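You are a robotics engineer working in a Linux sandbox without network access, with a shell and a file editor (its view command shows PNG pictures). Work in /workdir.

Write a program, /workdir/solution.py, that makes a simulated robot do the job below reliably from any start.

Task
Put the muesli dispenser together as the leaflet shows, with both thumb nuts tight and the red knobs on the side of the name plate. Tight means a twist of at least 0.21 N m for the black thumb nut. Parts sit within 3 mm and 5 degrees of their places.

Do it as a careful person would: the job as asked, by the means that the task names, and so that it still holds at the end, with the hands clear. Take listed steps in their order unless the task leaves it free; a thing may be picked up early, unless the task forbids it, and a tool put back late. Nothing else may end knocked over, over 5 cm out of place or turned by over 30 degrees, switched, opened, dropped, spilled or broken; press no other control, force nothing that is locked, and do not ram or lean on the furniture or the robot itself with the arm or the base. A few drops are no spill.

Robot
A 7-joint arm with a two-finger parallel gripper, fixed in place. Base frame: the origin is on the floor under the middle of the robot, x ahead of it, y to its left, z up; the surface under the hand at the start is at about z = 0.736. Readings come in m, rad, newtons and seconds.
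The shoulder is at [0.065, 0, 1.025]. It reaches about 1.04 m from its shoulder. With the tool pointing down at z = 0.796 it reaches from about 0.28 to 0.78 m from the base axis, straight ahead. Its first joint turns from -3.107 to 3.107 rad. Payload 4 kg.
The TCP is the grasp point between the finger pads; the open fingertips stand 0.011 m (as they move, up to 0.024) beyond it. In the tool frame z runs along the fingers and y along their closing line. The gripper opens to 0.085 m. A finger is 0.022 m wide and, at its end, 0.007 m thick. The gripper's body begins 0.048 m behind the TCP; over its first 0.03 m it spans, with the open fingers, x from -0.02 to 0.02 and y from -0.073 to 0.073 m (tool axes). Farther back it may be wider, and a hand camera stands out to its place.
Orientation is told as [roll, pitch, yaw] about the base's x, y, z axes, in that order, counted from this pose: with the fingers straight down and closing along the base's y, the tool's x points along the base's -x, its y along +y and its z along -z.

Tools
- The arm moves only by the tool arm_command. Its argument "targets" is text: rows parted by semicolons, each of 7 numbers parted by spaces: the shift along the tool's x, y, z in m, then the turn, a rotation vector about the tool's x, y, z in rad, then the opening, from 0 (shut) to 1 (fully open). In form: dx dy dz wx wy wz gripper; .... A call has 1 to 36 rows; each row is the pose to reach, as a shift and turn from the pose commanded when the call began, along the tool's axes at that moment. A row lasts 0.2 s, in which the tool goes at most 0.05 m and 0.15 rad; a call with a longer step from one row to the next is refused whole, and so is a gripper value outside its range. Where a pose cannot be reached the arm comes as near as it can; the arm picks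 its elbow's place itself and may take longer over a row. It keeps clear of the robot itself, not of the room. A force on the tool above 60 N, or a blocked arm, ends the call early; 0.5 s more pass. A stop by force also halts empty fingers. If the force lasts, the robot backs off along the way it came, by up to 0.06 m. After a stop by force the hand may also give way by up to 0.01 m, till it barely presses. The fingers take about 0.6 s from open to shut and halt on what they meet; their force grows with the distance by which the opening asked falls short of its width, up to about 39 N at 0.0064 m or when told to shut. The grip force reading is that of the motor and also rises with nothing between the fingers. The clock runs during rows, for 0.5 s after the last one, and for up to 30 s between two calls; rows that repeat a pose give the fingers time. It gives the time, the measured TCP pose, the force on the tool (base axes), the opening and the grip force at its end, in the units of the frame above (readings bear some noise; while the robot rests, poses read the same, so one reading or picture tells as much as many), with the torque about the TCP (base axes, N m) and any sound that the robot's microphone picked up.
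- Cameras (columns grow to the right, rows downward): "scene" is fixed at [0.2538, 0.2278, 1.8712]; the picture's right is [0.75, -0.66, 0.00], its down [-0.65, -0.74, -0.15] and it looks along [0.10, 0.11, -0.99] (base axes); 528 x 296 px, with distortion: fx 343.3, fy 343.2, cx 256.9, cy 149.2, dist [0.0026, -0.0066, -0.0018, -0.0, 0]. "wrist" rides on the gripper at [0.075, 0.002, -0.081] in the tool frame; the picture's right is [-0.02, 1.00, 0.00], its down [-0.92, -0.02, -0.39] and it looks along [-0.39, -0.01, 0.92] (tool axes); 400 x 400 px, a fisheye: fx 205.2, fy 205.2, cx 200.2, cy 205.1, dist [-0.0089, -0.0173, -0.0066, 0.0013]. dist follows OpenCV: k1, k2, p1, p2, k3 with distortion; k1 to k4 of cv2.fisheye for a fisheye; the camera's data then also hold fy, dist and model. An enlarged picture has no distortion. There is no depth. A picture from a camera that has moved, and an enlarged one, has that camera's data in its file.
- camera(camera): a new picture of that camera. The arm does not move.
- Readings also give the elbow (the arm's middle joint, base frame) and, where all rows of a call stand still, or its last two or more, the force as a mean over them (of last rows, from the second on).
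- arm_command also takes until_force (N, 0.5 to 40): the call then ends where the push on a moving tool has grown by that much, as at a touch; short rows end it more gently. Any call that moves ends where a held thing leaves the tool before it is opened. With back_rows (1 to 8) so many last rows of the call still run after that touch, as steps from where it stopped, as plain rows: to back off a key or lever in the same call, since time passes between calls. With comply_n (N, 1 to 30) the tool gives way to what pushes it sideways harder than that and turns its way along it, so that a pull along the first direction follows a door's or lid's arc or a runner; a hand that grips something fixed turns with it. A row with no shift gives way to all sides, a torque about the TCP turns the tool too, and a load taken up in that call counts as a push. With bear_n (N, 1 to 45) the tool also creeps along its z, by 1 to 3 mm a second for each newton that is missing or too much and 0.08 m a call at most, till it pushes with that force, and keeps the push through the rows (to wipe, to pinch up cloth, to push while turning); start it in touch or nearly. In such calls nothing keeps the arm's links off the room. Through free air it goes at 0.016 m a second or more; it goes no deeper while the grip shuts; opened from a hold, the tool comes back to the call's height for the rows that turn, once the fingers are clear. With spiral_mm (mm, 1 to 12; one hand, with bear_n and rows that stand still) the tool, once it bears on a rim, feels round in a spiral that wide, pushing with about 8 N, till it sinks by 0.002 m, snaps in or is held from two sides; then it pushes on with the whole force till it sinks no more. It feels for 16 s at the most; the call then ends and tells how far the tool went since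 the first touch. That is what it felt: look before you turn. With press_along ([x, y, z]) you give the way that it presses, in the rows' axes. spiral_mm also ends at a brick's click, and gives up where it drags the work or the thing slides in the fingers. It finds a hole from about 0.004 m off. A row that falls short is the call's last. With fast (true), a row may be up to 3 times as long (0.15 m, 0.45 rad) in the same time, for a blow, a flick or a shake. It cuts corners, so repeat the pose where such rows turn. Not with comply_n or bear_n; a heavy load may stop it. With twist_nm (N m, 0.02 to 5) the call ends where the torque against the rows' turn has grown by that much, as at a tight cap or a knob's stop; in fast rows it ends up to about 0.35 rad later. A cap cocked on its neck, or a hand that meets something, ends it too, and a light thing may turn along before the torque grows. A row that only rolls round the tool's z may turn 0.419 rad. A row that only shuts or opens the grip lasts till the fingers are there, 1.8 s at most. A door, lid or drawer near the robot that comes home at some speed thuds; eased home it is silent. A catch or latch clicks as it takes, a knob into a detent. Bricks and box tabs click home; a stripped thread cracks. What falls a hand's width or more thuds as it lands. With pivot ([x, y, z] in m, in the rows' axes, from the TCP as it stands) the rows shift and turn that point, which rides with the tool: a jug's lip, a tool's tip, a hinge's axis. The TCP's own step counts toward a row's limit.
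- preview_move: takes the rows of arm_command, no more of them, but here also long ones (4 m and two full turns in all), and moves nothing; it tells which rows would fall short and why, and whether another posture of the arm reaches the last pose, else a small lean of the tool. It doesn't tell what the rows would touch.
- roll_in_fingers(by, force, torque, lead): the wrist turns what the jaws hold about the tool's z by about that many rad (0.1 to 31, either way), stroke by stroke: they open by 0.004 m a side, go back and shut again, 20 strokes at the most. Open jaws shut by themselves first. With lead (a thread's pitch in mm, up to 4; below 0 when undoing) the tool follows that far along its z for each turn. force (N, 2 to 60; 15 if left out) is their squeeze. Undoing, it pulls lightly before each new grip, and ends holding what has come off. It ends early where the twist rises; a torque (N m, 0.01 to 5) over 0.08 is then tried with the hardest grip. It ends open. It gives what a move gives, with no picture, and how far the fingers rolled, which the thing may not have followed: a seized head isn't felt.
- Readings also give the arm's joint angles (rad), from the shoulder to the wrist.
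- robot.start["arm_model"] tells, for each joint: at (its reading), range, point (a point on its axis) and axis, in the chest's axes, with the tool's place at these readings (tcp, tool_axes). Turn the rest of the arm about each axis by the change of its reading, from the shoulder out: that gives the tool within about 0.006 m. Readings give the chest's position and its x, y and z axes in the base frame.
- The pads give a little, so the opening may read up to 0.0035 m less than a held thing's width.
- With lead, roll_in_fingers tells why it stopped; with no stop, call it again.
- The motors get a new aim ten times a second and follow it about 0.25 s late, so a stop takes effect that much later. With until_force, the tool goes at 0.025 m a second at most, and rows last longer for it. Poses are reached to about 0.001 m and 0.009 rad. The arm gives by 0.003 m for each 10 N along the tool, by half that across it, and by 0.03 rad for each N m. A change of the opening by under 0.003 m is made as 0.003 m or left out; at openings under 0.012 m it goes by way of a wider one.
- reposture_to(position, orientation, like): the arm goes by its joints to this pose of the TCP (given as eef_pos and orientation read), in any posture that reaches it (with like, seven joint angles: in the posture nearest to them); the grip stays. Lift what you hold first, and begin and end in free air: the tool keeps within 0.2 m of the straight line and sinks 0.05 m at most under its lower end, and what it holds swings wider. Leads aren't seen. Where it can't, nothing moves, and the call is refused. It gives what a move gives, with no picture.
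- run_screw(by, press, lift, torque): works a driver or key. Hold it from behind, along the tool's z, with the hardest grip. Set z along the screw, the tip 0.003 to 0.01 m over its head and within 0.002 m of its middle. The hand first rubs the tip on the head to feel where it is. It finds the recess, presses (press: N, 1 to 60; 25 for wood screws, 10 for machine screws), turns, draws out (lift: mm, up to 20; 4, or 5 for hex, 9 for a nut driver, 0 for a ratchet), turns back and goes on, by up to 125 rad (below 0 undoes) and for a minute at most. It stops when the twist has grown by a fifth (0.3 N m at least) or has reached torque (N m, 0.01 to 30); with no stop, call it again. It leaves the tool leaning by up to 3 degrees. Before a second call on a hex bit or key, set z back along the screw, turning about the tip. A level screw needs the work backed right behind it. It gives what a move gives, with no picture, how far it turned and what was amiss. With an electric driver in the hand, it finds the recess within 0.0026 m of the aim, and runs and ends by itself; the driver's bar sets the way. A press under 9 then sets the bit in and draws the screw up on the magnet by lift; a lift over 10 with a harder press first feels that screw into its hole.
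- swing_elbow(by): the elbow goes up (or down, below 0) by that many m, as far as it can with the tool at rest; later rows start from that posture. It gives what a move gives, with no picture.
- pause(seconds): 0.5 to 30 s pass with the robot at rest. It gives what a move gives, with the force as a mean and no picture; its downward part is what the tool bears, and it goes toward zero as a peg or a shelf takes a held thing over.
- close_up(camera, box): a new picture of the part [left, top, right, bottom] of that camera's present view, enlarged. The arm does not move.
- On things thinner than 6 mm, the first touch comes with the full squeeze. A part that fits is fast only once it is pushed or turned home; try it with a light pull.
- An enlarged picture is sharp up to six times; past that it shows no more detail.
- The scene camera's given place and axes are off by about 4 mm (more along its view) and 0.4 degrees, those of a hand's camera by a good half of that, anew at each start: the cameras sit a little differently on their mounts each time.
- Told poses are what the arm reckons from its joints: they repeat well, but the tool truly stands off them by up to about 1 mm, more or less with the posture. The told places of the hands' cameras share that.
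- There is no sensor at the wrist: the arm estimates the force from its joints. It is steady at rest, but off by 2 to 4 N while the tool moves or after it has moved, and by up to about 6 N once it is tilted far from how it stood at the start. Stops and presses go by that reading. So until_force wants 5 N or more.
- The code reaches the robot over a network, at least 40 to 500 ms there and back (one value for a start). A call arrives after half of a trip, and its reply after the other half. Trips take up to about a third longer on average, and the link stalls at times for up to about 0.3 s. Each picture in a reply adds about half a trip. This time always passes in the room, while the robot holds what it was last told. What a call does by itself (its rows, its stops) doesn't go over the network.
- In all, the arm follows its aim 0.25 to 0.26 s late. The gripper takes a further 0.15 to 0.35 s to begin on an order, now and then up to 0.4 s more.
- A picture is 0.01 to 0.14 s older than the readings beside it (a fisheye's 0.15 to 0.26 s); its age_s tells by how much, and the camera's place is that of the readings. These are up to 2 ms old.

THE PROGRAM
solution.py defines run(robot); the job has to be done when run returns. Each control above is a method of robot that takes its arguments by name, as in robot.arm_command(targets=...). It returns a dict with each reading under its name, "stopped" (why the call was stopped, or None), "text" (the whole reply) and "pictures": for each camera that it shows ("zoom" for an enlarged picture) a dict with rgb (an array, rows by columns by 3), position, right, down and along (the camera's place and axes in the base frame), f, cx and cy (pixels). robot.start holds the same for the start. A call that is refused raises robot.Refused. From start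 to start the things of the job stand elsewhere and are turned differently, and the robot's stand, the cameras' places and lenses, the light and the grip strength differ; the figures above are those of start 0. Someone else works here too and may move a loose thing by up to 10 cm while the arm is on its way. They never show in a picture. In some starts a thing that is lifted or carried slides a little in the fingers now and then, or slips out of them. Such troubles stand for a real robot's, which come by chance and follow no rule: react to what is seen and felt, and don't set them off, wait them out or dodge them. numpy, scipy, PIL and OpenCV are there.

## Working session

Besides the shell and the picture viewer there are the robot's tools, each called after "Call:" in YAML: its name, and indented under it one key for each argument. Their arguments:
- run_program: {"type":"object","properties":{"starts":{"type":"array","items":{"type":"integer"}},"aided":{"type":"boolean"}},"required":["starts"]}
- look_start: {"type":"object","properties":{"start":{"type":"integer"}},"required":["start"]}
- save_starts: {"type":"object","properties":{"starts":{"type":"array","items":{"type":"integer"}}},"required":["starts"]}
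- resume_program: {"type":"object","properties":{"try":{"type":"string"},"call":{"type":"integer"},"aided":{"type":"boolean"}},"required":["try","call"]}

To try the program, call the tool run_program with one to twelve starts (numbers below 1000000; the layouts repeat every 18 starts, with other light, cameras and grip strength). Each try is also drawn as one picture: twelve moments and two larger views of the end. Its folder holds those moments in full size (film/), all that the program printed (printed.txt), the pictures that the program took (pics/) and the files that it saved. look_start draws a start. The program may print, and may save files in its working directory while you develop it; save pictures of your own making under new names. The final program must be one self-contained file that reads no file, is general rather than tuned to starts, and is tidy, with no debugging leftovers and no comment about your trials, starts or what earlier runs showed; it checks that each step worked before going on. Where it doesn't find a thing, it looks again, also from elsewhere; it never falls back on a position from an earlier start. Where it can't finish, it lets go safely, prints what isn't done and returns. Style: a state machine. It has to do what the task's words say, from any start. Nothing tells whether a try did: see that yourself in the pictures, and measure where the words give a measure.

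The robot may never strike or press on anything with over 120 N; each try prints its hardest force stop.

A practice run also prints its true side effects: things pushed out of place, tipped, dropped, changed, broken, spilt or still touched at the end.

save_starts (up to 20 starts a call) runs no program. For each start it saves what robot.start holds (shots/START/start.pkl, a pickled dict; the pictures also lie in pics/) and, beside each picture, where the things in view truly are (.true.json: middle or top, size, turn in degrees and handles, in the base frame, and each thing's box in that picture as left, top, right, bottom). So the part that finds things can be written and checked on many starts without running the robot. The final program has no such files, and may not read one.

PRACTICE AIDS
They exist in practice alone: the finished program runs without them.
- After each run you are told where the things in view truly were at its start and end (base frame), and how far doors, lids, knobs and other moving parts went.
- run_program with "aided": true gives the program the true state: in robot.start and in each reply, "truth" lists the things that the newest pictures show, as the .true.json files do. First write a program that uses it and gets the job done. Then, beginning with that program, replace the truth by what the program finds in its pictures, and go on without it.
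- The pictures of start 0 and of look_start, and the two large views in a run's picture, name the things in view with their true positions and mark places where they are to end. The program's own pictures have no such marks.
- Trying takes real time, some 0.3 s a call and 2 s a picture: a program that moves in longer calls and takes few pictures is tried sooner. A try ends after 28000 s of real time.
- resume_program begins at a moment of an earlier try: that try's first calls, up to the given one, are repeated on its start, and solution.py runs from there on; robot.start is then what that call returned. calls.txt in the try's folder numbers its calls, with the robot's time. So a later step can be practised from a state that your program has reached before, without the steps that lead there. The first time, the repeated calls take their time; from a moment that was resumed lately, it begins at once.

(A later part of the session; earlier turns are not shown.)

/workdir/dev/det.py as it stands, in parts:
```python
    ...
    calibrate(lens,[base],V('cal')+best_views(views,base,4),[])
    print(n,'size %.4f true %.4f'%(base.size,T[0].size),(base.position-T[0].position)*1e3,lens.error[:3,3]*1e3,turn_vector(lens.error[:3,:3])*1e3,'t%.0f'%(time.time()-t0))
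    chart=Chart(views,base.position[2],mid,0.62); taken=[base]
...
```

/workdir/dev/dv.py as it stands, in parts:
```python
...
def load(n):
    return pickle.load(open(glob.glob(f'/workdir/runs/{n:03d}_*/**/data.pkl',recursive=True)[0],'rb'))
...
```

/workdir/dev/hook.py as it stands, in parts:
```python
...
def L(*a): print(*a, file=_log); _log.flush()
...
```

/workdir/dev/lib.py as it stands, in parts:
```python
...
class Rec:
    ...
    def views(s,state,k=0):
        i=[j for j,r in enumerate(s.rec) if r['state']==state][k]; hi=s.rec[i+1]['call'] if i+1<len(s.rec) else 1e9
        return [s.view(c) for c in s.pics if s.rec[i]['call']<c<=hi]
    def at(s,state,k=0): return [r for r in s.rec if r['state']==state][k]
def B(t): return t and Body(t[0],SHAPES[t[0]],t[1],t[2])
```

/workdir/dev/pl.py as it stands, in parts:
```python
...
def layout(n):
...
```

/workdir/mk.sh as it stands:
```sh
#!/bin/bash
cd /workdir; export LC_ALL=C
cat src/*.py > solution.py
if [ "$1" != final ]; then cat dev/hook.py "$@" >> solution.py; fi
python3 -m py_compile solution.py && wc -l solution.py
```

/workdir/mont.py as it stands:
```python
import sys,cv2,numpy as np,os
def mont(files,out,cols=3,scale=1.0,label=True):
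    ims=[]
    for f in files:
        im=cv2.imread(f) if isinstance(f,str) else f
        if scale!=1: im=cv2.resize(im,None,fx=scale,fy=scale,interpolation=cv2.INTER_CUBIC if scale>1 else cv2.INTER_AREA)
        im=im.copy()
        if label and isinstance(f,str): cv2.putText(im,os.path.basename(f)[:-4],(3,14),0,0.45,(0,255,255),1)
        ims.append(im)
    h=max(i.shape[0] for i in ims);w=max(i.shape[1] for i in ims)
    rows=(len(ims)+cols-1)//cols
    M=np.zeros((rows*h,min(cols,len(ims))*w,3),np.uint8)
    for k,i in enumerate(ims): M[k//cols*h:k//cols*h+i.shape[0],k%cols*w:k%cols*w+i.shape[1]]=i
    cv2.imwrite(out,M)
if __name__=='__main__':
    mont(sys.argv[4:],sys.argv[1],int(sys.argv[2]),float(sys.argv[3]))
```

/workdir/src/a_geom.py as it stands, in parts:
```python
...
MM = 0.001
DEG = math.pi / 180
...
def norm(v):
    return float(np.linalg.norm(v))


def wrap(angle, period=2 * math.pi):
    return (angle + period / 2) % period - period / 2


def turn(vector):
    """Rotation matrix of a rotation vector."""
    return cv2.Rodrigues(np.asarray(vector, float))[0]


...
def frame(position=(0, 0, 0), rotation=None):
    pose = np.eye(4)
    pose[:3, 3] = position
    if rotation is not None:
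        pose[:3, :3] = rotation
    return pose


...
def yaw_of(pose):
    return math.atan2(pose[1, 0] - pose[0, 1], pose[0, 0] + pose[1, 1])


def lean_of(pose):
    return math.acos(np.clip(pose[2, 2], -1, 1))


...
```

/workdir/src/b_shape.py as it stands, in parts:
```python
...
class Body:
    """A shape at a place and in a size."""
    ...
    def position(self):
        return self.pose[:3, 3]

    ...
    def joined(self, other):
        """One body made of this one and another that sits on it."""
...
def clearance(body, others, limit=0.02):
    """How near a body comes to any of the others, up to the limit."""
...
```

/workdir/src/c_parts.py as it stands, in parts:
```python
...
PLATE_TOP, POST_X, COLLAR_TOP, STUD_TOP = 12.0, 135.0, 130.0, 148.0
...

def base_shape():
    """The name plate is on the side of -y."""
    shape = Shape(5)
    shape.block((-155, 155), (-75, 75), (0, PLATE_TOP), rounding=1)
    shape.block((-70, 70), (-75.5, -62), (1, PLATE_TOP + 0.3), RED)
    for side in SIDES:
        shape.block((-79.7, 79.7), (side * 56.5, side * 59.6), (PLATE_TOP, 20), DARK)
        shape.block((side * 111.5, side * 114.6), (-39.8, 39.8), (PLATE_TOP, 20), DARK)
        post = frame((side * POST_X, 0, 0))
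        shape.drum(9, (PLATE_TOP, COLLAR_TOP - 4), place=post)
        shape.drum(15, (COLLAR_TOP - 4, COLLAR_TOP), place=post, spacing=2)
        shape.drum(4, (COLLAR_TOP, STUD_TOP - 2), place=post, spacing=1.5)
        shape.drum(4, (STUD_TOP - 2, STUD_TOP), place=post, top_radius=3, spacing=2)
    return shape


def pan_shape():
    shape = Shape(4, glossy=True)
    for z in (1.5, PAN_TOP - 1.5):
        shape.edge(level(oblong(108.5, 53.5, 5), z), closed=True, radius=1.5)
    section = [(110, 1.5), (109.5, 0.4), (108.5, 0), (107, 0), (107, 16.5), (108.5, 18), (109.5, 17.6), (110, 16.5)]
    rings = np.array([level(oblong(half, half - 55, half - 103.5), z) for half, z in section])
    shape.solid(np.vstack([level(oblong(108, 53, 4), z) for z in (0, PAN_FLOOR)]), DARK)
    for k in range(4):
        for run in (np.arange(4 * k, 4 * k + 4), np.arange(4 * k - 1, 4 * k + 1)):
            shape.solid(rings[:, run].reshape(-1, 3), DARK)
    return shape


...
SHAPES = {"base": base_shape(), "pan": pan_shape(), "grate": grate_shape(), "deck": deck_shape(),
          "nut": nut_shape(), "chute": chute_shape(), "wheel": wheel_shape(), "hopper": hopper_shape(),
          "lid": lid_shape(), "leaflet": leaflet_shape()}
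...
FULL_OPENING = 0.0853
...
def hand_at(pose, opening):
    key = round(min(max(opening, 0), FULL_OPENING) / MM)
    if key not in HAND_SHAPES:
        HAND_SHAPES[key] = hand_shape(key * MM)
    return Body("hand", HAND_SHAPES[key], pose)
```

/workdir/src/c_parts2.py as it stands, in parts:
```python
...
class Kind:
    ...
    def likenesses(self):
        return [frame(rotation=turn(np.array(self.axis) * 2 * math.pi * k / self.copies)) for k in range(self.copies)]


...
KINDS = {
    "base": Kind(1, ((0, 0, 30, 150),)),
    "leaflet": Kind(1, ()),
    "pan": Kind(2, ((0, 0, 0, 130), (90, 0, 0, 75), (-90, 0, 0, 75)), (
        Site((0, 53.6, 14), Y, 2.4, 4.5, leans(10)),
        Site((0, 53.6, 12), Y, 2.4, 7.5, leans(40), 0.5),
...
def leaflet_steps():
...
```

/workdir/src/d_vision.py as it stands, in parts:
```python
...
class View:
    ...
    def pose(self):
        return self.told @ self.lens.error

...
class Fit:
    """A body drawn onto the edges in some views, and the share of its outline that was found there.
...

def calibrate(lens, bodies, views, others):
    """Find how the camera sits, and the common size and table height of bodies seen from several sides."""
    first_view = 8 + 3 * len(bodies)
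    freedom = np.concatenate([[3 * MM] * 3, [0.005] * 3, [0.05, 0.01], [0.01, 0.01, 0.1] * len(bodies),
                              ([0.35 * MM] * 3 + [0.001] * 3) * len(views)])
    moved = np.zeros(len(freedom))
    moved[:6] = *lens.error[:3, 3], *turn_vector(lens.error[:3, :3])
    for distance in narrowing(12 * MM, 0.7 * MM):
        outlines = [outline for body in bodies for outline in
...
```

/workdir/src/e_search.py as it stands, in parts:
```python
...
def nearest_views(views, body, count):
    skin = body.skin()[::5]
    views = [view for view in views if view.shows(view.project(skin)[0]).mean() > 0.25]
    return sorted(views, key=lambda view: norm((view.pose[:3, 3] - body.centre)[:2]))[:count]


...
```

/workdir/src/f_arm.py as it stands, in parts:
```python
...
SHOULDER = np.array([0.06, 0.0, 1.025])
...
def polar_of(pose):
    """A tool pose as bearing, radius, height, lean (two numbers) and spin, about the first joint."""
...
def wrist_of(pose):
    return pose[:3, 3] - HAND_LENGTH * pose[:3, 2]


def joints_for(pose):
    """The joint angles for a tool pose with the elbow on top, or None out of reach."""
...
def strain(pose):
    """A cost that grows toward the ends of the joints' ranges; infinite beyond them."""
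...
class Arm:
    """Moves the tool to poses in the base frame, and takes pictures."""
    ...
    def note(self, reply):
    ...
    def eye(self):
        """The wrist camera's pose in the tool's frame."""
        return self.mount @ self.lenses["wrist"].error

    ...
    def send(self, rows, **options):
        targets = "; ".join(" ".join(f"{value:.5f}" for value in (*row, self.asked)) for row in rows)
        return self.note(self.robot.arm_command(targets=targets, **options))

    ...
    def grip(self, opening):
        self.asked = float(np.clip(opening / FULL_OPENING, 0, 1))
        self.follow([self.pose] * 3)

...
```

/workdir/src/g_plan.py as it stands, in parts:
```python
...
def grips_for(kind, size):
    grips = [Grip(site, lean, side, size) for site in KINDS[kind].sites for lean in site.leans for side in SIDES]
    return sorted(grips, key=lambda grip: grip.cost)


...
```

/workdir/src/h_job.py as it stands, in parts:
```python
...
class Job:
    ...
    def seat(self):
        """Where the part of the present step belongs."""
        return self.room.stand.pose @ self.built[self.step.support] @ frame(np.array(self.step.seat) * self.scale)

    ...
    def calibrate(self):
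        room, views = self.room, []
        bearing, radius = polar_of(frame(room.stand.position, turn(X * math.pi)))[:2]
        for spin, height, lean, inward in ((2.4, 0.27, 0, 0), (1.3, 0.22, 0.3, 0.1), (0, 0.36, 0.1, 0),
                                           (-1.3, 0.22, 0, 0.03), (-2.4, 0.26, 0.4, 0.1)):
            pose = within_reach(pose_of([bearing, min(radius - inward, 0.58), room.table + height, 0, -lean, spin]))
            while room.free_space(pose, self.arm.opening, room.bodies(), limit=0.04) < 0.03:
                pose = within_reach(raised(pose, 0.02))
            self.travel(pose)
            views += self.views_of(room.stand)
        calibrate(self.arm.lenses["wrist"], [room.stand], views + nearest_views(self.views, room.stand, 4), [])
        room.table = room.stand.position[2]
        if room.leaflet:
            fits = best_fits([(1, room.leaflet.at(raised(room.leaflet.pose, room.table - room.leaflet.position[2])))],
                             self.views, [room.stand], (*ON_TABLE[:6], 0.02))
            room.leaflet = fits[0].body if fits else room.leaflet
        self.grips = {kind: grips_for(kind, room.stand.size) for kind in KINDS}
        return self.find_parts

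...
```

```bash
cd /workdir; cat > dev/x2.py <<'E'

def run(robot):
    arm=Arm(robot); arm.asked=0
    def nut(tag):
        c=[t for t in arm.reply.get('truth') or [] if 'nut' in t['name']]
        t=min(c,key=lambda t:norm(arm.pose[:3,3]-t['centre'])) if c else dict(centre=[0,0,0],yaw=0)
        L(tag,'%.1f'%(arm.pose[2,3]*1e3),'F',arm.force.round(0),'Tz %.2f q3 %.2f q7 %.2f yaw %.1f w%.1f g%.0f|'%(arm.torque[2],arm.joints[2],arm.joints[6],arm.reply['orientation'][2]/DEG,arm.opening*1e3,arm.reply['gripper_force']),t['centre'][2],t['yaw'],(arm.reply['stopped'] or '')[:60],arm.reply.get('sound',''),[k for k in arm.reply if 'ound' in k or 'hear' in k or 'reach' in k] or '')
    def roll(a,step,dz=0,**o):
        n=math.ceil(abs(a)/step); return arm.send([(0,0,dz*k/n,0,0,a*k/n) for k in range(1,n+1)],**o)
    st=roll(1.3,0.14,0.0003,twist_nm=0.3); nut('first')
    for k in range(16):
        arm.grip(0.036)
        roll(-2.8,0.4)
        arm.grip(0)
        st=roll(2.8,0.14,0.00055,twist_nm=0.3); nut('turn')
        if st or max(abs(arm.force))>9: break
    arm.note(robot.pause(seconds=2)); nut('rest')
    arm.grip(0.036); nut('open'); roll(-0.6,0.4); roll(0.1,0.05); nut('free'); arm.grip(0); nut('shut')
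    for k in range(12):
        roll(0.05,0.025); nut('step')
        if abs(arm.torque[2])>2 or max(abs(arm.force))>9: break
    arm.grip(0.036); nut('open'); roll(-0.6,0.4); arm.grip(0)
    roll(1.0,0.05); nut('long'); L(arm.reply['text'][-200:]); arm.grip(0.036); nut('open')
E
./mk.sh dev/x2.py
```

```text
1784 solution.py
```

Call:
resume_program:
  try: "010_start5"
  call: 177
  aided: true

```text
start 5: the program ran to its end; ended at 423 s after 70 calls; force stops 0; side effects: the hand isn't clear of md base; picture: runs/012_start5/film.png
truly, at the start (base frame, m): muesli dispenser base middle [0.512, 0.026, 0.809], turned -86.0 degrees; crumb pan middle [0.276, 0.331, 0.747], turned 105.0 degrees; wire grate middle [0.412, -0.406, 0.754], turned 95.0 degrees; dispenser deck middle [0.359, -0.002, 0.743], turned -79.0 degrees; portion chute middle [0.544, 0.361, 0.781], turned 154.0 degrees; paddle wheel middle [0.4, 0.402, 0.756], turned 168.0 degrees; muesli hopper middle [0.678, 0.421, 0.803], turned -132.0 degrees; muesli hopper lid middle [0.43, 0.265, 0.756], turned -78.0 degrees; portion chute middle [0.658, -0.053, 0.781], turned -176.0 degrees; paddle wheel middle [0.518, -0.382, 0.756], turned 0.0 degrees; muesli hopper middle [0.655, -0.364, 0.803], turned 16.0 degrees; muesli hopper lid middle [0.586, -0.227, 0.756], turned -71.0 degrees; black thumb nut middle [0.6, 0.182, 0.746], turned 9.0 degrees; black thumb nut middle [0.723, -0.223, 0.746], turned -176.0 degrees
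truly, at the end (base frame, m): muesli dispenser base middle [0.512, 0.026, 0.809], turned -86.0 degrees; crumb pan middle [0.512, 0.027, 0.76], turned -86.0 degrees; wire grate middle [0.51, 0.026, 0.771], turned 94.0 degrees; dispenser deck middle [0.513, 0.027, 0.867], turned -86.0 degrees; portion chute middle [0.544, 0.361, 0.781], turned 154.0 degrees; paddle wheel middle [0.4, 0.402, 0.756], turned 168.0 degrees; muesli hopper middle [0.678, 0.421, 0.803], turned -132.0 degrees; muesli hopper lid middle [0.43, 0.265, 0.756], turned -78.0 degrees; portion chute middle [0.658, -0.053, 0.781], turned -176.0 degrees; paddle wheel middle [0.518, -0.382, 0.756], turned 0.0 degrees; muesli hopper middle [0.655, -0.364, 0.803], turned 16.0 degrees; muesli hopper lid middle [0.586, -0.227, 0.756], turned -71.0 degrees; black thumb nut middle [0.503, 0.154, 0.879], turned -83.0 degrees; black thumb nut middle [0.723, -0.223, 0.746], turned -176.0 degrees; muesli dispenser leaflet middle [0.814, 0.078, 0.882], turned -79.0 degrees
```

```bash
cd /workdir; cat runs/012_start5/log.txt | cut -c1-170
```

```text
first 906.0 F [-2. -0.  3.] Tz 0.09 q3 0.50 q7 -1.12 yaw 120.2 w24.8 g28| 0.885 -83.0   
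turn 904.9 F [ 1. -0. -0.] Tz 0.06 q3 -0.93 q7 -1.93 yaw 120.3 w26.5 g29| 0.885 116.0   
turn 904.2 F [ 1. -4. -0.] Tz 0.00 q3 -1.11 q7 -2.05 yaw 120.1 w24.8 g29| 0.884 -38.0   
turn 903.6 F [-2.  1.  1.] Tz -0.07 q3 -1.16 q7 -2.08 yaw 120.3 w26.5 g29| 0.884 160.0   
turn 903.5 F [-2.  2.  0.] Tz -0.02 q3 -1.19 q7 -2.10 yaw 120.2 w24.8 g29| 0.883 7.0   
turn 902.5 F [ 0. -3. -1.] Tz 0.04 q3 -1.21 q7 -2.11 yaw 120.3 w26.5 g29| 0.883 -154.0   
turn 902.4 F [-2.  0.  3.] Tz -0.01 q3 -1.26 q7 -2.15 yaw 120.1 w24.8 g29| 0.882 52.0   
turn 901.3 F [-1.  2.  0.] Tz 0.01 q3 -1.30 q7 -2.16 yaw 120.4 w26.5 g29| 0.882 -109.0   
turn 901.5 F [1. 0. 1.] Tz -0.10 q3 -1.33 q7 -2.19 yaw 120.2 w24.8 g29| 0.881 97.0   
turn 900.1 F [-1.  2.  1.] Tz 0.00 q3 -1.36 q7 -2.21 yaw 120.0 w26.5 g29| 0.881 -65.0   
turn 899.6 F [-2.  0.  2.] Tz 0.04 q3 -1.40 q7 -2.23 yaw 120.2 w24.8 g29| 0.88 142.0   
turn 898.6 F [-1.  0.  1.] Tz 0.05 q3 -1.40 q7 -1.85 yaw 142.2 w26.5 g28| 0.88 3.0 stopped in row 18: the torque grew by the amount asked; the   
rest 898.6 F [-1. -0.  1.] Tz 0.05 q3 -1.40 q7 -1.85 yaw 142.3 w26.5 g29| 0.88 3.0   
open 898.6 F [-1. -1.  1.] Tz 0.06 q3 -1.40 q7 -1.85 yaw 142.3 w36.3 g0| 0.88 3.0   
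free 898.8 F [-1. -1.  0.] Tz -0.14 q3 -1.50 q7 -1.41 yaw 170.6 w36.3 g0| 0.88 3.0   
shut 898.9 F [-1. -1.  0.] Tz -0.14 q3 -1.50 q7 -1.41 yaw 170.6 w26.0 g29| 0.88 3.0   
step 898.9 F [-1. -3.  0.] Tz -0.04 q3 -1.49 q7 -1.45 yaw 168.0 w26.0 g29| 0.88 0.0   
step 898.9 F [-0. -1.  1.] Tz 0.05 q3 -1.50 q7 -1.50 yaw 165.2 w26.0 g28| 0.88 -2.0   
step 898.8 F [-1. -2.  1.] Tz 0.13 q3 -1.49 q7 -1.54 yaw 162.2 w26.0 g29| 0.88 -5.0   
step 898.8 F [-1. -1.  1.] Tz 0.03 q3 -1.47 q7 -1.59 yaw 159.4 w26.0 g29| 0.88 -8.0   
step 898.8 F [-3. -2.  0.] Tz 0.02 q3 -1.46 q7 -1.64 yaw 156.4 w25.5 g29| 0.88 -10.0   
step 898.7 F [-1. -2. -0.] Tz 0.03 q3 -1.45 q7 -1.68 yaw 153.6 w25.5 g29| 0.88 -12.0   
step 898.7 F [-1. -1.  2.] Tz -0.08 q3 -1.45 q7 -1.73 yaw 150.7 w25.5 g29| 0.88 -15.0   
step 898.7 F [-3. -3.  1.] Tz -0.07 q3 -1.44 q7 -1.78 yaw 147.9 w25.5 g29| 0.88 -17.0   
step 898.7 F [-0. -1.  1.] Tz -0.04 q3 -1.43 q7 -1.82 yaw 144.9 w25.5 g29| 0.88 -19.0   
step 898.7 F [-0. -2.  1.] Tz -0.14 q3 -1.42 q7 -1.86 yaw 142.0 w24.8 g29| 0.88 -17.0   
step 898.7 F [-2. -1.  2.] Tz -0.13 q3 -1.42 q7 -1.91 yaw 139.4 w24.8 g29| 0.88 -20.0   
step 898.7 F [-1. -2.  2.] Tz -0.10 q3 -1.41 q7 -1.96 yaw 136.3 w24.8 g29| 0.88 -23.0   
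open 898.7 F [-1. -2.  1.] Tz -0.11 q3 -1.41 q7 -1.96 yaw 136.3 w36.1 g0| 0.88 -23.0   
long 898.6 F [-1.  0.  0.] Tz 0.05 q3 -1.38 q7 -2.34 yaw 113.6 w25.5 g29| 0.879 -83.0   
lbow: [0.3768, -0.132, 1.269]
joints allow a turn about the tool's z of: [2.443, -5.585]
chest position: [-0.0001, 0.0002, 1.025]
chest axes: [[1.0, 0.0, 0.0], [0.0, 1.0, -0.0001], [0.0, 0.0001, 1.0]]
open 898.7 F [-0. -2.  0.] Tz 0.04 q3 -1.38 q7 -2.33 yaw 113.7 w36.3 g0| 0.879 -83.0   
```

```bash
cd /workdir; tail -2 runs/012_start5/calls.txt; python - <<'E'
s=open('dev/x2.py').read()
i=s.index('    st=roll(1.3')
s=s[:i]+'''    arm.asked=0.036/FULL_OPENING
    arm.note(robot.swing_elbow(by=0.3)); nut('swing'); L(arm.reply['text'][:80], arm.pose[:3,3]*1e3, lean_of(arm.pose)/DEG)
    roll(-2.4,0.14); roll(0.1,0.05); nut('free'); arm.grip(0); nut('shut')
    for k in range(30):
        roll(0.08,0.04); nut('step')
        if abs(arm.torque[2])>2 or max(abs(arm.force))>12: break
    arm.grip(0.036); nut('open'); roll(-1.5,0.14); arm.grip(0)
    roll(1.5,0.1); nut('long'); L(arm.reply['text'][:60]); L([k for k in arm.reply]); arm.grip(0.036); nut('open')
'''
open('dev/x2.py','w').write(s)
E
./mk.sh dev/x2.py
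```

```text
246 421.1 s arm_command
247 422.6 s arm_command
1778 solution.py
```

Call:
resume_program:
  try: "012_start5"
  call: 247
  aided: true

```text
start 5: the program ran to its end; ended at 477 s after 42 calls; force stops 0; side effects: the hand isn't clear of md base; picture: runs/013_start5/film.png
truly, at the start (base frame, m): muesli dispenser base middle [0.512, 0.026, 0.809], turned -86.0 degrees; crumb pan middle [0.276, 0.331, 0.747], turned 105.0 degrees; wire grate middle [0.412, -0.406, 0.754], turned 95.0 degrees; dispenser deck middle [0.359, -0.002, 0.743], turned -79.0 degrees; portion chute middle [0.544, 0.361, 0.781], turned 154.0 degrees; paddle wheel middle [0.4, 0.402, 0.756], turned 168.0 degrees; muesli hopper middle [0.678, 0.421, 0.803], turned -132.0 degrees; muesli hopper lid middle [0.43, 0.265, 0.756], turned -78.0 degrees; portion chute middle [0.658, -0.053, 0.781], turned -176.0 degrees; paddle wheel middle [0.518, -0.382, 0.756], turned 0.0 degrees; muesli hopper middle [0.655, -0.364, 0.803], turned 16.0 degrees; muesli hopper lid middle [0.586, -0.227, 0.756], turned -71.0 degrees; black thumb nut middle [0.6, 0.182, 0.746], turned 9.0 degrees; black thumb nut middle [0.723, -0.223, 0.746], turned -176.0 degrees
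truly, at the end (base frame, m): muesli dispenser base middle [0.512, 0.026, 0.809], turned -86.0 degrees; crumb pan middle [0.512, 0.027, 0.76], turned -86.0 degrees; wire grate middle [0.51, 0.026, 0.771], turned 94.0 degrees; dispenser deck middle [0.513, 0.027, 0.867], turned -86.0 degrees; portion chute middle [0.544, 0.361, 0.781], turned 154.0 degrees; paddle wheel middle [0.4, 0.402, 0.756], turned 168.0 degrees; muesli hopper middle [0.678, 0.421, 0.803], turned -132.0 degrees; muesli hopper lid middle [0.43, 0.265, 0.756], turned -78.0 degrees; portion chute middle [0.658, -0.053, 0.781], turned -176.0 degrees; paddle wheel middle [0.518, -0.382, 0.756], turned 0.0 degrees; muesli hopper middle [0.655, -0.364, 0.803], turned 16.0 degrees; muesli hopper lid middle [0.586, -0.227, 0.756], turned -71.0 degrees; black thumb nut middle [0.503, 0.154, 0.879], turned 135.0 degrees; black thumb nut middle [0.723, -0.223, 0.746], turned -176.0 degrees; muesli dispenser leaflet middle [0.814, 0.078, 0.882], turned -79.0 degrees
```

```bash
cd /workdir; cat runs/013_start5/log.txt | cut -c1-330
```

```text
swing 898.9 F [-1. -1.  1.] Tz -0.04 q3 -0.37 q7 -1.71 yaw 113.7 w36.3 g0| 0.879 -83.0   ['out of reach, approached as far as the arm can']
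time: 427.0
eef_pos: [0.502, 0.1541, 0.8989]
orientation: [-0.028, 0.012, 1.985] [502.  154.1 898.9] 178.2546287653916
free 898.6 F [-1. -3.  2.] Tz 0.07 q3 -0.96 q7 0.22 yaw -114.7 w36.3 g0| 0.879 -83.0   
shut 898.8 F [-1. -3.  2.] Tz 0.09 q3 -0.96 q7 0.22 yaw -114.7 w26.0 g28| 0.879 -83.0   
step 898.8 F [-2. -1.  0.] Tz 0.10 q3 -0.94 q7 0.15 yaw -119.3 w26.0 g29| 0.879 -88.0   
step 898.7 F [-0. -1.  1.] Tz 0.00 q3 -0.92 q7 0.09 yaw -123.8 w26.0 g29| 0.879 -93.0   
step 898.7 F [-1. -1.  2.] Tz -0.10 q3 -0.89 q7 0.02 yaw -128.4 w26.0 g29| 0.879 -98.0   
step 898.7 F [ 0. -1.  1.] Tz 0.06 q3 -0.87 q7 -0.04 yaw -132.9 w26.0 g28| 0.879 -102.0   
step 898.7 F [-1. -1. -1.] Tz 0.02 q3 -0.85 q7 -0.11 yaw -137.8 w25.5 g28| 0.879 -108.0   
step 898.6 F [-1. -2.  2.] Tz 0.03 q3 -0.82 q7 -0.18 yaw -142.2 w25.5 g29| 0.879 -112.0   
step 898.6 F [ 1. -0.  1.] Tz 0.09 q3 -0.80 q7 -0.24 yaw -146.7 w25.5 g29| 0.879 -117.0   
step 898.6 F [-2. -1.  1.] Tz 0.04 q3 -0.78 q7 -0.30 yaw -151.1 w25.5 g29| 0.879 -122.0   
step 898.6 F [-1. -2.  2.] Tz 0.00 q3 -0.78 q7 -0.38 yaw -156.0 w25.5 g28| 0.879 -127.0   
step 898.6 F [-1. -0.  1.] Tz -0.04 q3 -0.76 q7 -0.45 yaw -160.5 w25.5 g30| 0.879 -132.0   
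step 898.6 F [-0. -2.  2.] Tz 0.02 q3 -0.73 q7 -0.52 yaw -165.0 w25.3 g28| 0.879 -137.0   
step 898.6 F [-1. -0.  1.] Tz 0.05 q3 -0.71 q7 -0.58 yaw -169.4 w25.3 g29| 0.879 -142.0   
step 898.6 F [ 0. -2.  1.] Tz 0.02 q3 -0.69 q7 -0.64 yaw -174.1 w24.8 g29| 0.879 -151.0   
step 898.5 F [-1. -1.  1.] Tz 0.00 q3 -0.66 q7 -0.71 yaw -178.8 w24.8 g29| 0.879 -155.0   
step 898.5 F [-1. -0.  1.] Tz -0.05 q3 -0.64 q7 -0.78 yaw 176.7 w24.8 g29| 0.879 -160.0   
step 898.5 F [-1. -2.  1.] Tz -0.01 q3 -0.62 q7 -0.84 yaw 172.3 w24.8 g29| 0.879 -164.0   
step 898.5 F [ 0. -1.  1.] Tz 0.00 q3 -0.59 q7 -0.91 yaw 167.6 w24.8 g28| 0.879 -169.0   
step 898.5 F [-3. -1.  2.] Tz -0.03 q3 -0.57 q7 -0.97 yaw 163.0 w24.8 g28| 0.879 -174.0   
step 898.5 F [-2. -1.  2.] Tz -0.08 q3 -0.55 q7 -1.04 yaw 158.4 w24.8 g28| 0.879 -178.0   
step 898.5 F [-1. -1.  1.] Tz -0.07 q3 -0.54 q7 -1.11 yaw 153.9 w24.8 g29| 0.879 177.0   
step 898.4 F [-1. -3.  1.] Tz 0.05 q3 -0.52 q7 -1.18 yaw 149.3 w24.8 g29| 0.879 172.0   
step 898.4 F [-1. -2.  2.] Tz 0.05 q3 -0.49 q7 -1.25 yaw 144.6 w24.8 g29| 0.879 168.0   
step 898.4 F [0. 0. 0.] Tz 0.00 q3 -0.47 q7 -1.32 yaw 139.9 w24.8 g29| 0.879 163.0   
step 898.4 F [-0. -2.  2.] Tz 0.00 q3 -0.45 q7 -1.38 yaw 135.8 w24.8 g29| 0.879 159.0   
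step 898.4 F [ 0. -2.  1.] Tz 0.07 q3 -0.42 q7 -1.44 yaw 131.2 w24.8 g29| 0.879 155.0   
step 898.4 F [-0. -1.  0.] Tz 0.15 q3 -0.40 q7 -1.50 yaw 126.9 w24.8 g29| 0.879 150.0   
step 898.4 F [ 3. -0.  1.] Tz 0.19 q3 -0.38 q7 -1.57 yaw 122.5 w24.8 g29| 0.879 146.0   
step 898.4 F [-2. -1.  1.] Tz 0.29 q3 -0.38 q7 -1.66 yaw 117.9 w24.8 g29| 0.879 142.0   
step 898.3 F [-2. -2.  2.] Tz 0.54 q3 -0.36 q7 -1.72 yaw 113.4 w25.3 g29| 0.879 138.0   
step 898.1 F [-1.  0.  1.] Tz 0.35 q3 -0.34 q7 -1.78 yaw 108.7 w25.5 g28| 0.879 137.0   
open 898.5 F [-1. -1. -0.] Tz -0.05 q3 -0.33 q7 -1.79 yaw 108.1 w36.3 g0| 0.879 136.0   
long 898.6 F [-1. -0.  1.] Tz 0.42 q3 -0.33 q7 -1.78 yaw 108.6 w25.3 g29| 0.879 135.0   
time: 475.1
eef_pos: [0.5019, 0.155, 0.8986]
orientation: [-
['stopped', 'text', 'time', 'eef_pos', 'orientation', 'wrist_force', 'torque', 'gripper_width', 'gripper_force', 'joint angles', 'elbow', "joints allow a turn about the tool's z of", 'chest position', 'chest axes', 'truth', 'pictures']
open 898.8 F [-2. -1.  1.] Tz 0.03 q3 -0.33 q7 -1.78 yaw 108.1 w36.3 g0| 0.879 135.0   
```

```bash
cd /workdir/dev; cat > t2.py <<'E'
from pl import *
def diag(n,name):
    room=layout(n); built={'base':np.eye(4)}; sc=room.stand.size*MM
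    print(n,'base',room.stand.position,yaw_of(room.stand.pose)/DEG,'polar',polar_of(frame(room.stand.position,turn(X*math.pi)))[:2],'leaf',room.leaflet and (room.leaflet.position,yaw_of(room.leaflet.pose)/DEG))
    for st in leaflet_steps():
        built[st.name]=built[st.support]@frame(np.array(st.seat)*sc); seat=room.stand.pose@built[st.name]
        part=[p for p in room.loose if p.kind==st.kind][0]; room.loose.remove(part)
        if st.name==name:
            for g in grips_for(st.kind,room.stand.size):
                for k,like in enumerate(KINDS[st.kind].likenesses()):
                    tool=seat@like@g.pose
                    if tool[2,2]>-0.3: continue
                    h=hand_at(tool,g.gape); cs=clearance(h,[room.stand]); 
                    if cs>0.0: print('  cost %.2f like %d strain %.2f stand %.0f leaf %.0f loose %.0f'%(g.cost,k,strain(tool),cs*1e3,clearance(h,[room.leaflet])*1e3,clearance(h,room.loose)*1e3),joints_for(tool), '%.3f'%norm(wrist_of(tool)-SHOULDER))
            return
        room.stand=room.stand.joined(Body(st.kind,SHAPES[st.kind],seat,room.stand.size))
diag(0,'grate'); diag(1,'right wheel')
for n in range(18):
    r=layout(n); p=polar_of(frame(r.stand.position,turn(X*math.pi))); print(n,'r %.2f rel yaw %.0f s %.2f'%(p[1],wrap(yaw_of(r.stand.pose)-p[0]+math.pi/2)/DEG,r.stand.size),end='; ')
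E
python t2.py
```

```text
0 base [0.434 0.416 0.736] -33.0 polar [0.839 0.559] leaf (array([0.627, 0.625, 0.736]), -43.0)
  cost 0.61 like 0 strain inf stand 3 leaf 20 loose 20 None 0.762
  cost 0.61 like 1 strain inf stand 3 leaf 20 loose 20 [ 0.997  0.708  0.     2.142  3.138  0.319 -3.14 ] 0.364
  cost 0.61 like 0 strain inf stand 3 leaf 20 loose 20 None 0.762
  cost 0.61 like 1 strain inf stand 3 leaf 20 loose 20 [0.997 0.708 0.    2.142 3.138 0.319 0.002] 0.364
  cost 0.61 like 0 strain inf stand 3 leaf 20 loose 20 [ 0.547  0.744  0.     2.01  -2.168  0.305 -0.577] 0.404
  cost 0.61 like 1 strain inf stand 3 leaf 20 loose 20 None 0.741
  cost 0.61 like 0 strain inf stand 3 leaf 20 loose 20 [ 0.547  0.744  0.     2.01  -2.168  0.305  2.565] 0.404
  cost 0.61 like 1 strain inf stand 3 leaf 20 loose 20 None 0.741
  cost 0.70 like 0 strain inf stand 4 leaf 20 loose 20 None 0.784
  cost 0.70 like 1 strain inf stand 4 leaf 20 loose 20 [ 0.997  0.74   0.     2.219  3.139  0.515 -3.141] 0.341
  cost 0.70 like 0 strain inf stand 4 leaf 20 loose 20 None 0.784
  cost 0.70 like 1 strain inf stand 4 leaf 20 loose 20 [0.997 0.74  0.    2.219 3.139 0.515 0.001] 0.341
  cost 0.70 like 0 strain inf stand 4 leaf 20 loose 20 [ 0.521  0.768  0.     2.081 -2.41   0.454 -0.305] 0.383
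  cost 0.70 like 1 strain inf stand 4 leaf 20 loose 20 None 0.764
  cost 0.70 like 0 strain inf stand 4 leaf 20 loose 20 [ 0.521  0.768  0.     2.081 -2.41   0.454  2.837] 0.383
  cost 0.70 like 1 strain inf stand 4 leaf 20 loose 20 None 0.764
  cost 0.79 like 0 strain inf stand 4 leaf 20 loose 20 None 0.805
  cost 0.79 like 1 strain inf stand 4 leaf 20 loose 20 [ 0.997  0.789  0.     2.287  3.139  0.72  -3.141] 0.320
  cost 0.79 like 0 strain inf stand 4 leaf 20 loose 20 None 0.805
  cost 0.79 like 1 strain inf stand 4 leaf 20 loose 20 [0.997 0.789 0.    2.287 3.139 0.72  0.   ] 0.320
  cost 0.79 like 0 strain inf stand 4 leaf 20 loose 20 [ 0.494  0.806  0.     2.142 -2.519  0.622 -0.159] 0.364
  cost 0.79 like 1 strain inf stand 4 leaf 20 loose 20 None 0.786
  cost 0.79 like 0 strain inf stand 4 leaf 20 loose 20 [ 0.494  0.806  0.     2.142 -2.519  0.622  2.983] 0.364
  cost 0.79 like 1 strain inf stand 4 leaf 20 loose 20 None 0.786
  cost 0.87 like 0 strain inf stand 4 leaf 4 loose 20 None 0.826
  cost 0.87 like 1 strain inf stand 4 leaf 20 loose 20 [0.997 0.856 0.    2.345 3.14  0.932 3.141] 0.302
  cost 0.87 like 0 strain inf stand 4 leaf 4 loose 20 None 0.826
  cost 0.87 like 1 strain inf stand 4 leaf 20 loose 16 [ 0.997  0.856  0.     2.345  3.14   0.932 -0.   ] 0.302
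  cost 0.87 like 0 strain inf stand 4 leaf 20 loose 14 [ 0.466  0.859  0.     2.194 -2.571  0.796 -0.063] 0.349
  cost 0.87 like 1 strain inf stand 4 leaf 20 loose 20 None 0.807
  cost 0.87 like 0 strain inf stand 4 leaf 20 loose 20 [ 0.466  0.859  0.     2.194 -2.571  0.796  3.079] 0.349
  cost 0.87 like 1 strain inf stand 4 leaf 20 loose 20 None 0.807
1 base [0.602 0.315 0.747] 31.0 polar [0.526 0.627] leaf (array([0.731, 0.573, 0.747]), -46.0)
  cost 0.00 like 0 strain 0.16 stand 6 leaf 20 loose 20 [ 0.448  1.088  0.     0.437 -0.     1.617  1.664] 0.718
  cost 0.17 like 0 strain 0.12 stand 0 leaf 20 loose 20 [0.53  1.072 0.    0.482 0.175 1.586 1.584] 0.714
  cost 0.17 like 0 strain 0.25 stand 12 leaf 20 loose 20 [ 0.368  1.133  0.     0.348 -0.173  1.69   1.726] 0.724
  cost 0.35 like 0 strain inf stand 13 leaf 20 loose 20 None 0.732
  cost 0.40 like 0 strain 0.16 stand 6 leaf 20 loose 20 [ 0.448  1.088  0.     0.437 -0.     1.617 -1.478] 0.718
  cost 0.52 like 0 strain inf stand 13 leaf 20 loose 20 None 0.740
  cost 0.57 like 0 strain 0.12 stand 0 leaf 20 loose 20 [ 0.53   1.072  0.     0.482  0.175  1.586 -1.557] 0.714
  cost 0.57 like 0 strain 0.25 stand 12 leaf 20 loose 20 [ 0.368  1.133  0.     0.348 -0.173  1.69  -1.415] 0.724
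  cost 0.70 like 0 strain inf stand 14 leaf 20 loose 20 None 0.750
  cost 0.75 like 0 strain inf stand 13 leaf 20 loose 20 None 0.732
  cost 0.87 like 0 strain inf stand 15 leaf 20 loose 20 None 0.759
  cost 0.92 like 0 strain inf stand 13 leaf 20 loose 20 None 0.740
  cost 1.00 like 0 strain 0.17 stand 2 leaf 20 loose 20 [ 0.528  1.075  0.     0.426 -0.     1.641  0.013] 0.719
  cost 1.00 like 0 strain inf stand 2 leaf 20 loose 20 [ 0.528  1.075  0.     0.426 -0.     1.641 -3.128] 0.719
  cost 1.10 like 0 strain inf stand 14 leaf 20 loose 20 None 0.750
  cost 1.17 like 0 strain 0.00 stand 2 leaf 20 loose 20 [ 0.526  0.857  0.     0.896 -0.003  1.215  0.015] 0.664
  cost 1.17 like 0 strain inf stand 2 leaf 20 loose 20 [ 0.526  0.857  0.     0.896 -0.003  1.215 -3.126] 0.664
  cost 1.17 like 0 strain inf stand 2 leaf 20 loose 20 None 0.772
  cost 1.17 like 0 strain inf stand 2 leaf 20 loose 20 None 0.772
  cost 1.27 like 0 strain inf stand 15 leaf 20 loose 20 None 0.759
  cost 1.35 like 0 strain 0.00 stand 2 leaf 20 loose 20 [ 0.525  0.72   0.     1.211 -0.007  0.862  0.02 ] 0.607
  cost 1.35 like 0 strain inf stand 2 leaf 20 loose 20 [ 0.525  0.72   0.     1.211 -0.007  0.862 -3.122] 0.607
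  cost 1.35 like 0 strain inf stand 2 leaf 20 loose 20 None 0.822
  cost 1.35 like 0 strain inf stand 2 leaf 20 loose 20 None 0.822
  cost 1.52 like 0 strain 0.00 stand 2 leaf 20 loose 20 [ 0.523  0.628  0.     1.469 -0.018  0.522  0.031] 0.550
  cost 1.52 like 0 strain inf stand 2 leaf 20 loose 20 [ 0.523  0.628  0.     1.469 -0.018  0.522 -3.111] 0.550
  cost 1.52 like 0 strain inf stand 2 leaf 20 loose 20 None 0.868
  cost 1.52 like 0 strain inf stand 2 leaf 20 loose 20 None 0.868
  cost 1.70 like 0 strain inf stand 2 leaf 20 loose 20 [ 0.522  0.577  0.     1.689 -0.071  0.178  0.084] 0.495
  cost 1.70 like 0 strain inf stand 2 leaf 20 loose 20 None 0.909
  cost 1.70 like 0 strain inf stand 2 leaf 20 loose 20 None 0.909
0 r 0.56 rel yaw 9 s 1.00; 1 r 0.63 rel yaw 91 s 0.98; 2 r 0.51 rel yaw -17 s 0.96; 3 r 0.63 rel yaw -19 s 0.95; 4 r 0.47 rel yaw 24 s 0.95; 5 r 0.45 rel yaw 1 s 0.95; 6 r 0.49 rel yaw -2 s 0.95; 7 r 0.48 rel yaw -161 s 0.93; 8 r 0.52 rel yaw 19 s 0.93; 9 r 0.52 rel yaw -2 s 0.99; 10 r 0.54 rel yaw 1 s 0.96; 11 r 0.53 rel yaw 16 s 0.93; 12 r 0.52 rel yaw 3 s 0.97; 13 r 0.46 rel yaw 10 s 0.99; 14 r 0.55 rel yaw 4 s 0.94; 15 r 0.54 rel yaw 1 s 0.93; 16 r 0.50 rel yaw -4 s 0.92; 17 r 0.44 rel yaw 3 s 0.95; 
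```

```bash
cd /workdir; grep -n "linalg.inv" src/a_geom.py; grep -n "def send" src/f_arm.py; sed -n '76,122p' runs/010_start5/log.txt | grep -E "fit|OFF|CHECK|until|==" | cut -c1-135 | tail -22
```

```text
53:    return np.linalg.inv(pose)
138:    def send(self, rows, **options):
  fit20 base 0.84/244 moved [ 0.08 -0.27 -0.01] [-0.   -0.   -0.01] true [-0.9  0.6  1.3] tilt 0/0.0 yaw 0.5
  OFF [-0.14 -0.26 19.07] [ 0.41 -0.05  0.03]
== insert [grate] call 104 cpu 33
   c105 t163 arm_ {'until_force': 8} [516.4 110.3 795. ] F [ 1.2 -1.9  0.4] T [ 0.5   0.17 -0.12] w2.8 q3 0.19 q7 -0.02   
   c106 t164 arm_ {'until_force': 8} [516.2 110.1 794.9] F [ 2.2 -3.3  8. ] T [ 0.45  0.26 -0.11] w2.8 q3 0.19 q7 -0.02   
  fit21 grate 0.84/588 moved [-0.04 -0.83 -0.06] [-0.48 -0.    0.09] true [0.9 0.2 0.5] tilt 0/0.3 yaw -0.2
  fit22 base 0.83/399 moved [-0.5   0.07  0.03] [ 0.  -0.   0.2] true [-0.9  1.1  1.4] tilt 0/0.0 yaw 0.7
  OFF [-0.8  -0.02  2.23] [-0.18 -0.28 -0.52]
== release [grate] call 109 cpu 33
== check [grate] call 111 cpu 33
  fit23 base 0.75/463 moved [ 0.57 -0.12 -0.23] [-0.    0.   -0.22] true [-0.9  0.6  1.1] tilt 0/0.0 yaw 0.4
  fit24 grate 0.86/953 moved [ 1.03  2.69 -1.31] [0.3  0.52 0.81] true [-1.8  1.2 -0.8] tilt 0/0.3 yaw 0.6
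  fit25 grate 0.69/828 moved [-0.28  0.71  0.46] [ 0.03 -0.34  0.57] true [ 1.5  0.9 -1.5] tilt 0/0.3 yaw 0.6
  CHECK grate [-0.82 -2.55  1.15] [-0.12 -0.25  0.52]
== choose [deck] call 114 cpu 34
== approach [deck] call 114 cpu 34
  fit26 deck 0.70/319 moved [-0.1   0.03 -0.37] [0.   0.   0.09] true [-0.7  0.7  1.3] tilt 0/0.0 yaw -0.1
  fit27 deck 0.78/714 moved [ 0.14 -0.19 -0.57] [ 0.   -0.    0.01] true [-0.8  0.5  0.7] tilt 0/0.0 yaw -0.1
== grasp [deck] call 123 cpu 34
   c125 t186 arm_ {'until_force': 10} [361.3  -1.2 760.8] F [-0.5 -2.1  0.8] T [0.35 0.03 0.14] w82.8 q3 0.16 q7 0.30   
== lift [deck] call 126 cpu 34
  fit28 deck 0.90/310 moved [-0.14 -0.05 -0.4 ] [-0.13  0.13  0.02] true [-0.2  0.2 -0.2] tilt 0/0.1 yaw -0.1
```

```bash
cd /workdir; sed -n '28,76p' runs/010_start5/log.txt | grep -E "fit.* pan|OFF|CHECK|until" | cut -c1-135 | sed -n '4,20p'; python - <<'E'
import json,glob
d=json.load(open('shots/5/pics/000_scene.true.json')); d=d if isinstance(d,list) else d['things']
for t in d:
    if t['name'].split()[-1] in('pan','base','grate'): print(t)
E
python mont.py tmp/m.jpg 1 1.1 runs/010_start5/f010.jpg
```

```text
  fit2 pan 0.65/234 moved [ 1.35  1.15 -0.67] [ 0.77 -0.87  0.39] true [-0.9  0.4  1.2] tilt 1/0.9 yaw 0.8
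  fit3 pan 0.44/175 moved [ 0.28  1.06 -1.56] [ 1.52 -0.87  0.31] true [0.5 0.6 1.5] tilt 2/1.9 yaw 0.5
  OFF [ 0.24 -1.39 38.08] [ 0.06 -0.27  0.04]
  fit5 pan 0.53/172 moved [ 0.81  1.36 -3.09] [ 2.27 -0.68  0.36] true [0.8 0.5 0.3] tilt 2/2.3 yaw 0.5
  OFF [-0.07  2.07  8.2 ] [ 2.21 -0.46  0.38]
  fit7 pan 0.38/234 moved [-0.08  0.23  0.11] [-0.02 -0.34  0.16] true [0.6 0.6 0.7] tilt 0/0.2 yaw 0.4
  OFF [ 0.77 -0.27 11.47] [ 0.13  0.22 -0.05]
   c71 t121 arm_ {'until_force': 8} [563.5  30.7 788.8] F [-1.2 -1.5  0.8] T [ 0.4  -0.3  -0.08] w2.8 q3 0.52 q7 -1.15   
   c72 t123 arm_ {'until_force': 8} [563.6  31.  786.9] F [-1.3 -0.2  2.2] T [ 0.22 -0.3   0.01] w2.8 q3 0.52 q7 -1.15   
  fit9 pan 0.48/213 moved [-0.06  0.11  0.19] [-0.03 -0.45  0.13] true [0.9 0.9 1.2] tilt 0/0.7 yaw 0.3
  OFF [-0.17  0.37  0.74] [-0.06 -0.23 -0.1 ]
  fit12 pan 0.57/215 moved [ 0.04 -0.1   0.9 ] [ 2.43 -0.63  0.3 ] true [0.3 0.8 1.9] tilt 0/2.5 yaw 0.5
  fit13 pan 0.62/304 moved [ 0.08 -0.54 -0.13] [ 0.01  0.01 -0.38] true [ 0.1  0.2 -0.1] tilt 0/0.0 yaw -0.1
  CHECK pan [ 0.08 -0.54 -0.13] [ 0.01  0.01 -0.38]
{'name': 'muesli dispenser base', 'centre': [0.512, 0.026, 0.809], 'size': [0.294, 0.142, 0.141], 'yaw': -86.0, 'tilt': 0, 'foot_top_z': [0.739, 0.879], 'box': [209, 117, 291, 171]}
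{'name': 'crumb pan', 'centre': [0.276, 0.331, 0.747], 'size': [0.209, 0.104, 0.017], 'yaw': 105.0, 'tilt': 0, 'foot_top_z': [0.739, 0.756], 'box': [130, 159, 183, 191]}
{'name': 'wire grate', 'centre': [0.412, -0.406, 0.754], 'size': [0.197, 0.093, 0.03], 'yaw': 95.0, 'tilt': 0, 'foot_top_z': [0.739, 0.769], 'box': [322, 188, 379, 225]}
```

View /workdir/tmp/m.jpg

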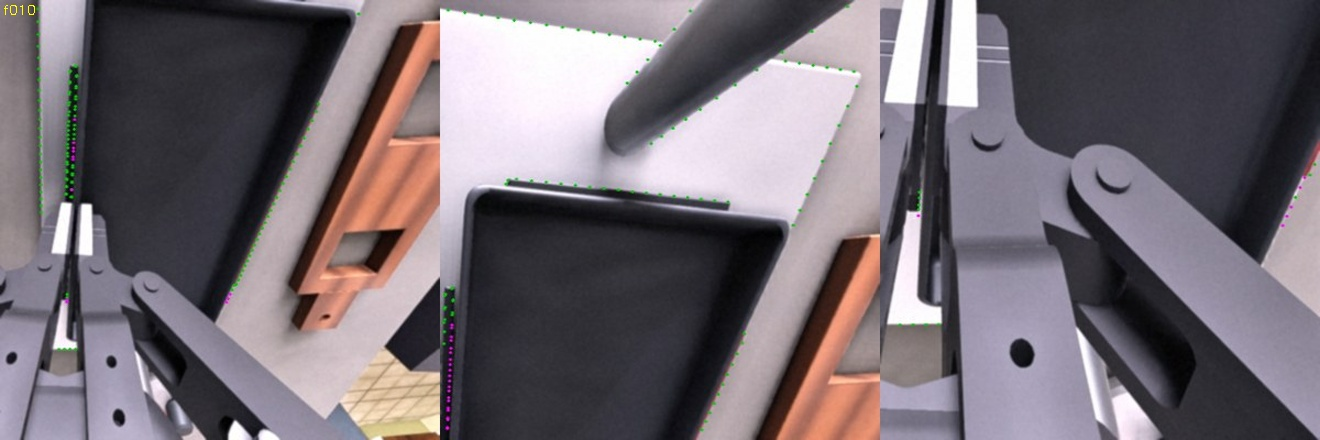

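```bash
cd /workdir/dev; cat > t3.py <<'E'
from pl import *
import lib
for name,n in (('009_start5',5),('009_start0',0),('009_start2',2)):
    R=Rec(name); tr=layout(n)
    zs=[]
    import json
    d=json.load(open(f'/workdir/shots/{n}/pics/000_scene.true.json')); d=d if isinstance(d,list) else d['things']
    z0=np.mean([t['centre'][2]-t['size'][2]/2 for t in d if 'leaf' not in t['name']])
    for top in (12,13,14):
        lib.PLATE_TOP=top; src=open('/workdir/src/c_parts.py').read(); src=src[src.index('def base_shape'):src.index('def pan_shape')].replace('PLATE_TOP, 20','PLATE_TOP, PLATE_TOP+8')
        exec(src,lib.__dict__); b=B(R.at('find_parts')['stand']); b.shape=lib.base_shape()
        R.lens.error=np.eye(4); vs=R.views('calibrate')+nearest_views(R.views('survey'),b,4)
        calibrate(R.lens,[b],vs,[]); f=Fit(b,vs,[],b.pose,(1e-5,)*7,0.0006,0.0005)
        print(n,top,'dz %.1f'%((b.position[2]-z0)*1e3),'size %.4f true %.4f'%(b.size,tr.stand.size),'share %.3f'%f.share,R.lens.error[:3,3]*1e3)
E
python t3.py
```

```text
5 12 dz 2.0 size 0.9427 true 0.9484 share 0.866 [-3.454  0.15   1.212]
5 13 dz 1.1 size 0.9459 true 0.9484 share 0.866 [-3.384  0.579 -0.098]
5 14 dz 0.2 size 0.9459 true 0.9484 share 0.866 [-3.372  0.613 -0.123]
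0 12 dz 0.9 size 0.9976 true 0.9968 share 0.887 [0.517 4.011 0.008]
0 13 dz 0.2 size 0.9969 true 0.9968 share 0.888 [0.431 4.125 0.023]
0 14 dz -0.4 size 0.9963 true 0.9968 share 0.883 [0.324 4.139 0.048]
2 12 dz 0.1 size 0.9561 true 0.9613 share 0.783 [-2.265  1.018  1.934]
2 13 dz -0.5 size 0.9560 true 0.9613 share 0.782 [-2.256  0.882  1.762]
2 14 dz -1.3 size 0.9559 true 0.9613 share 0.774 [-2.386  1.051  1.658]
```

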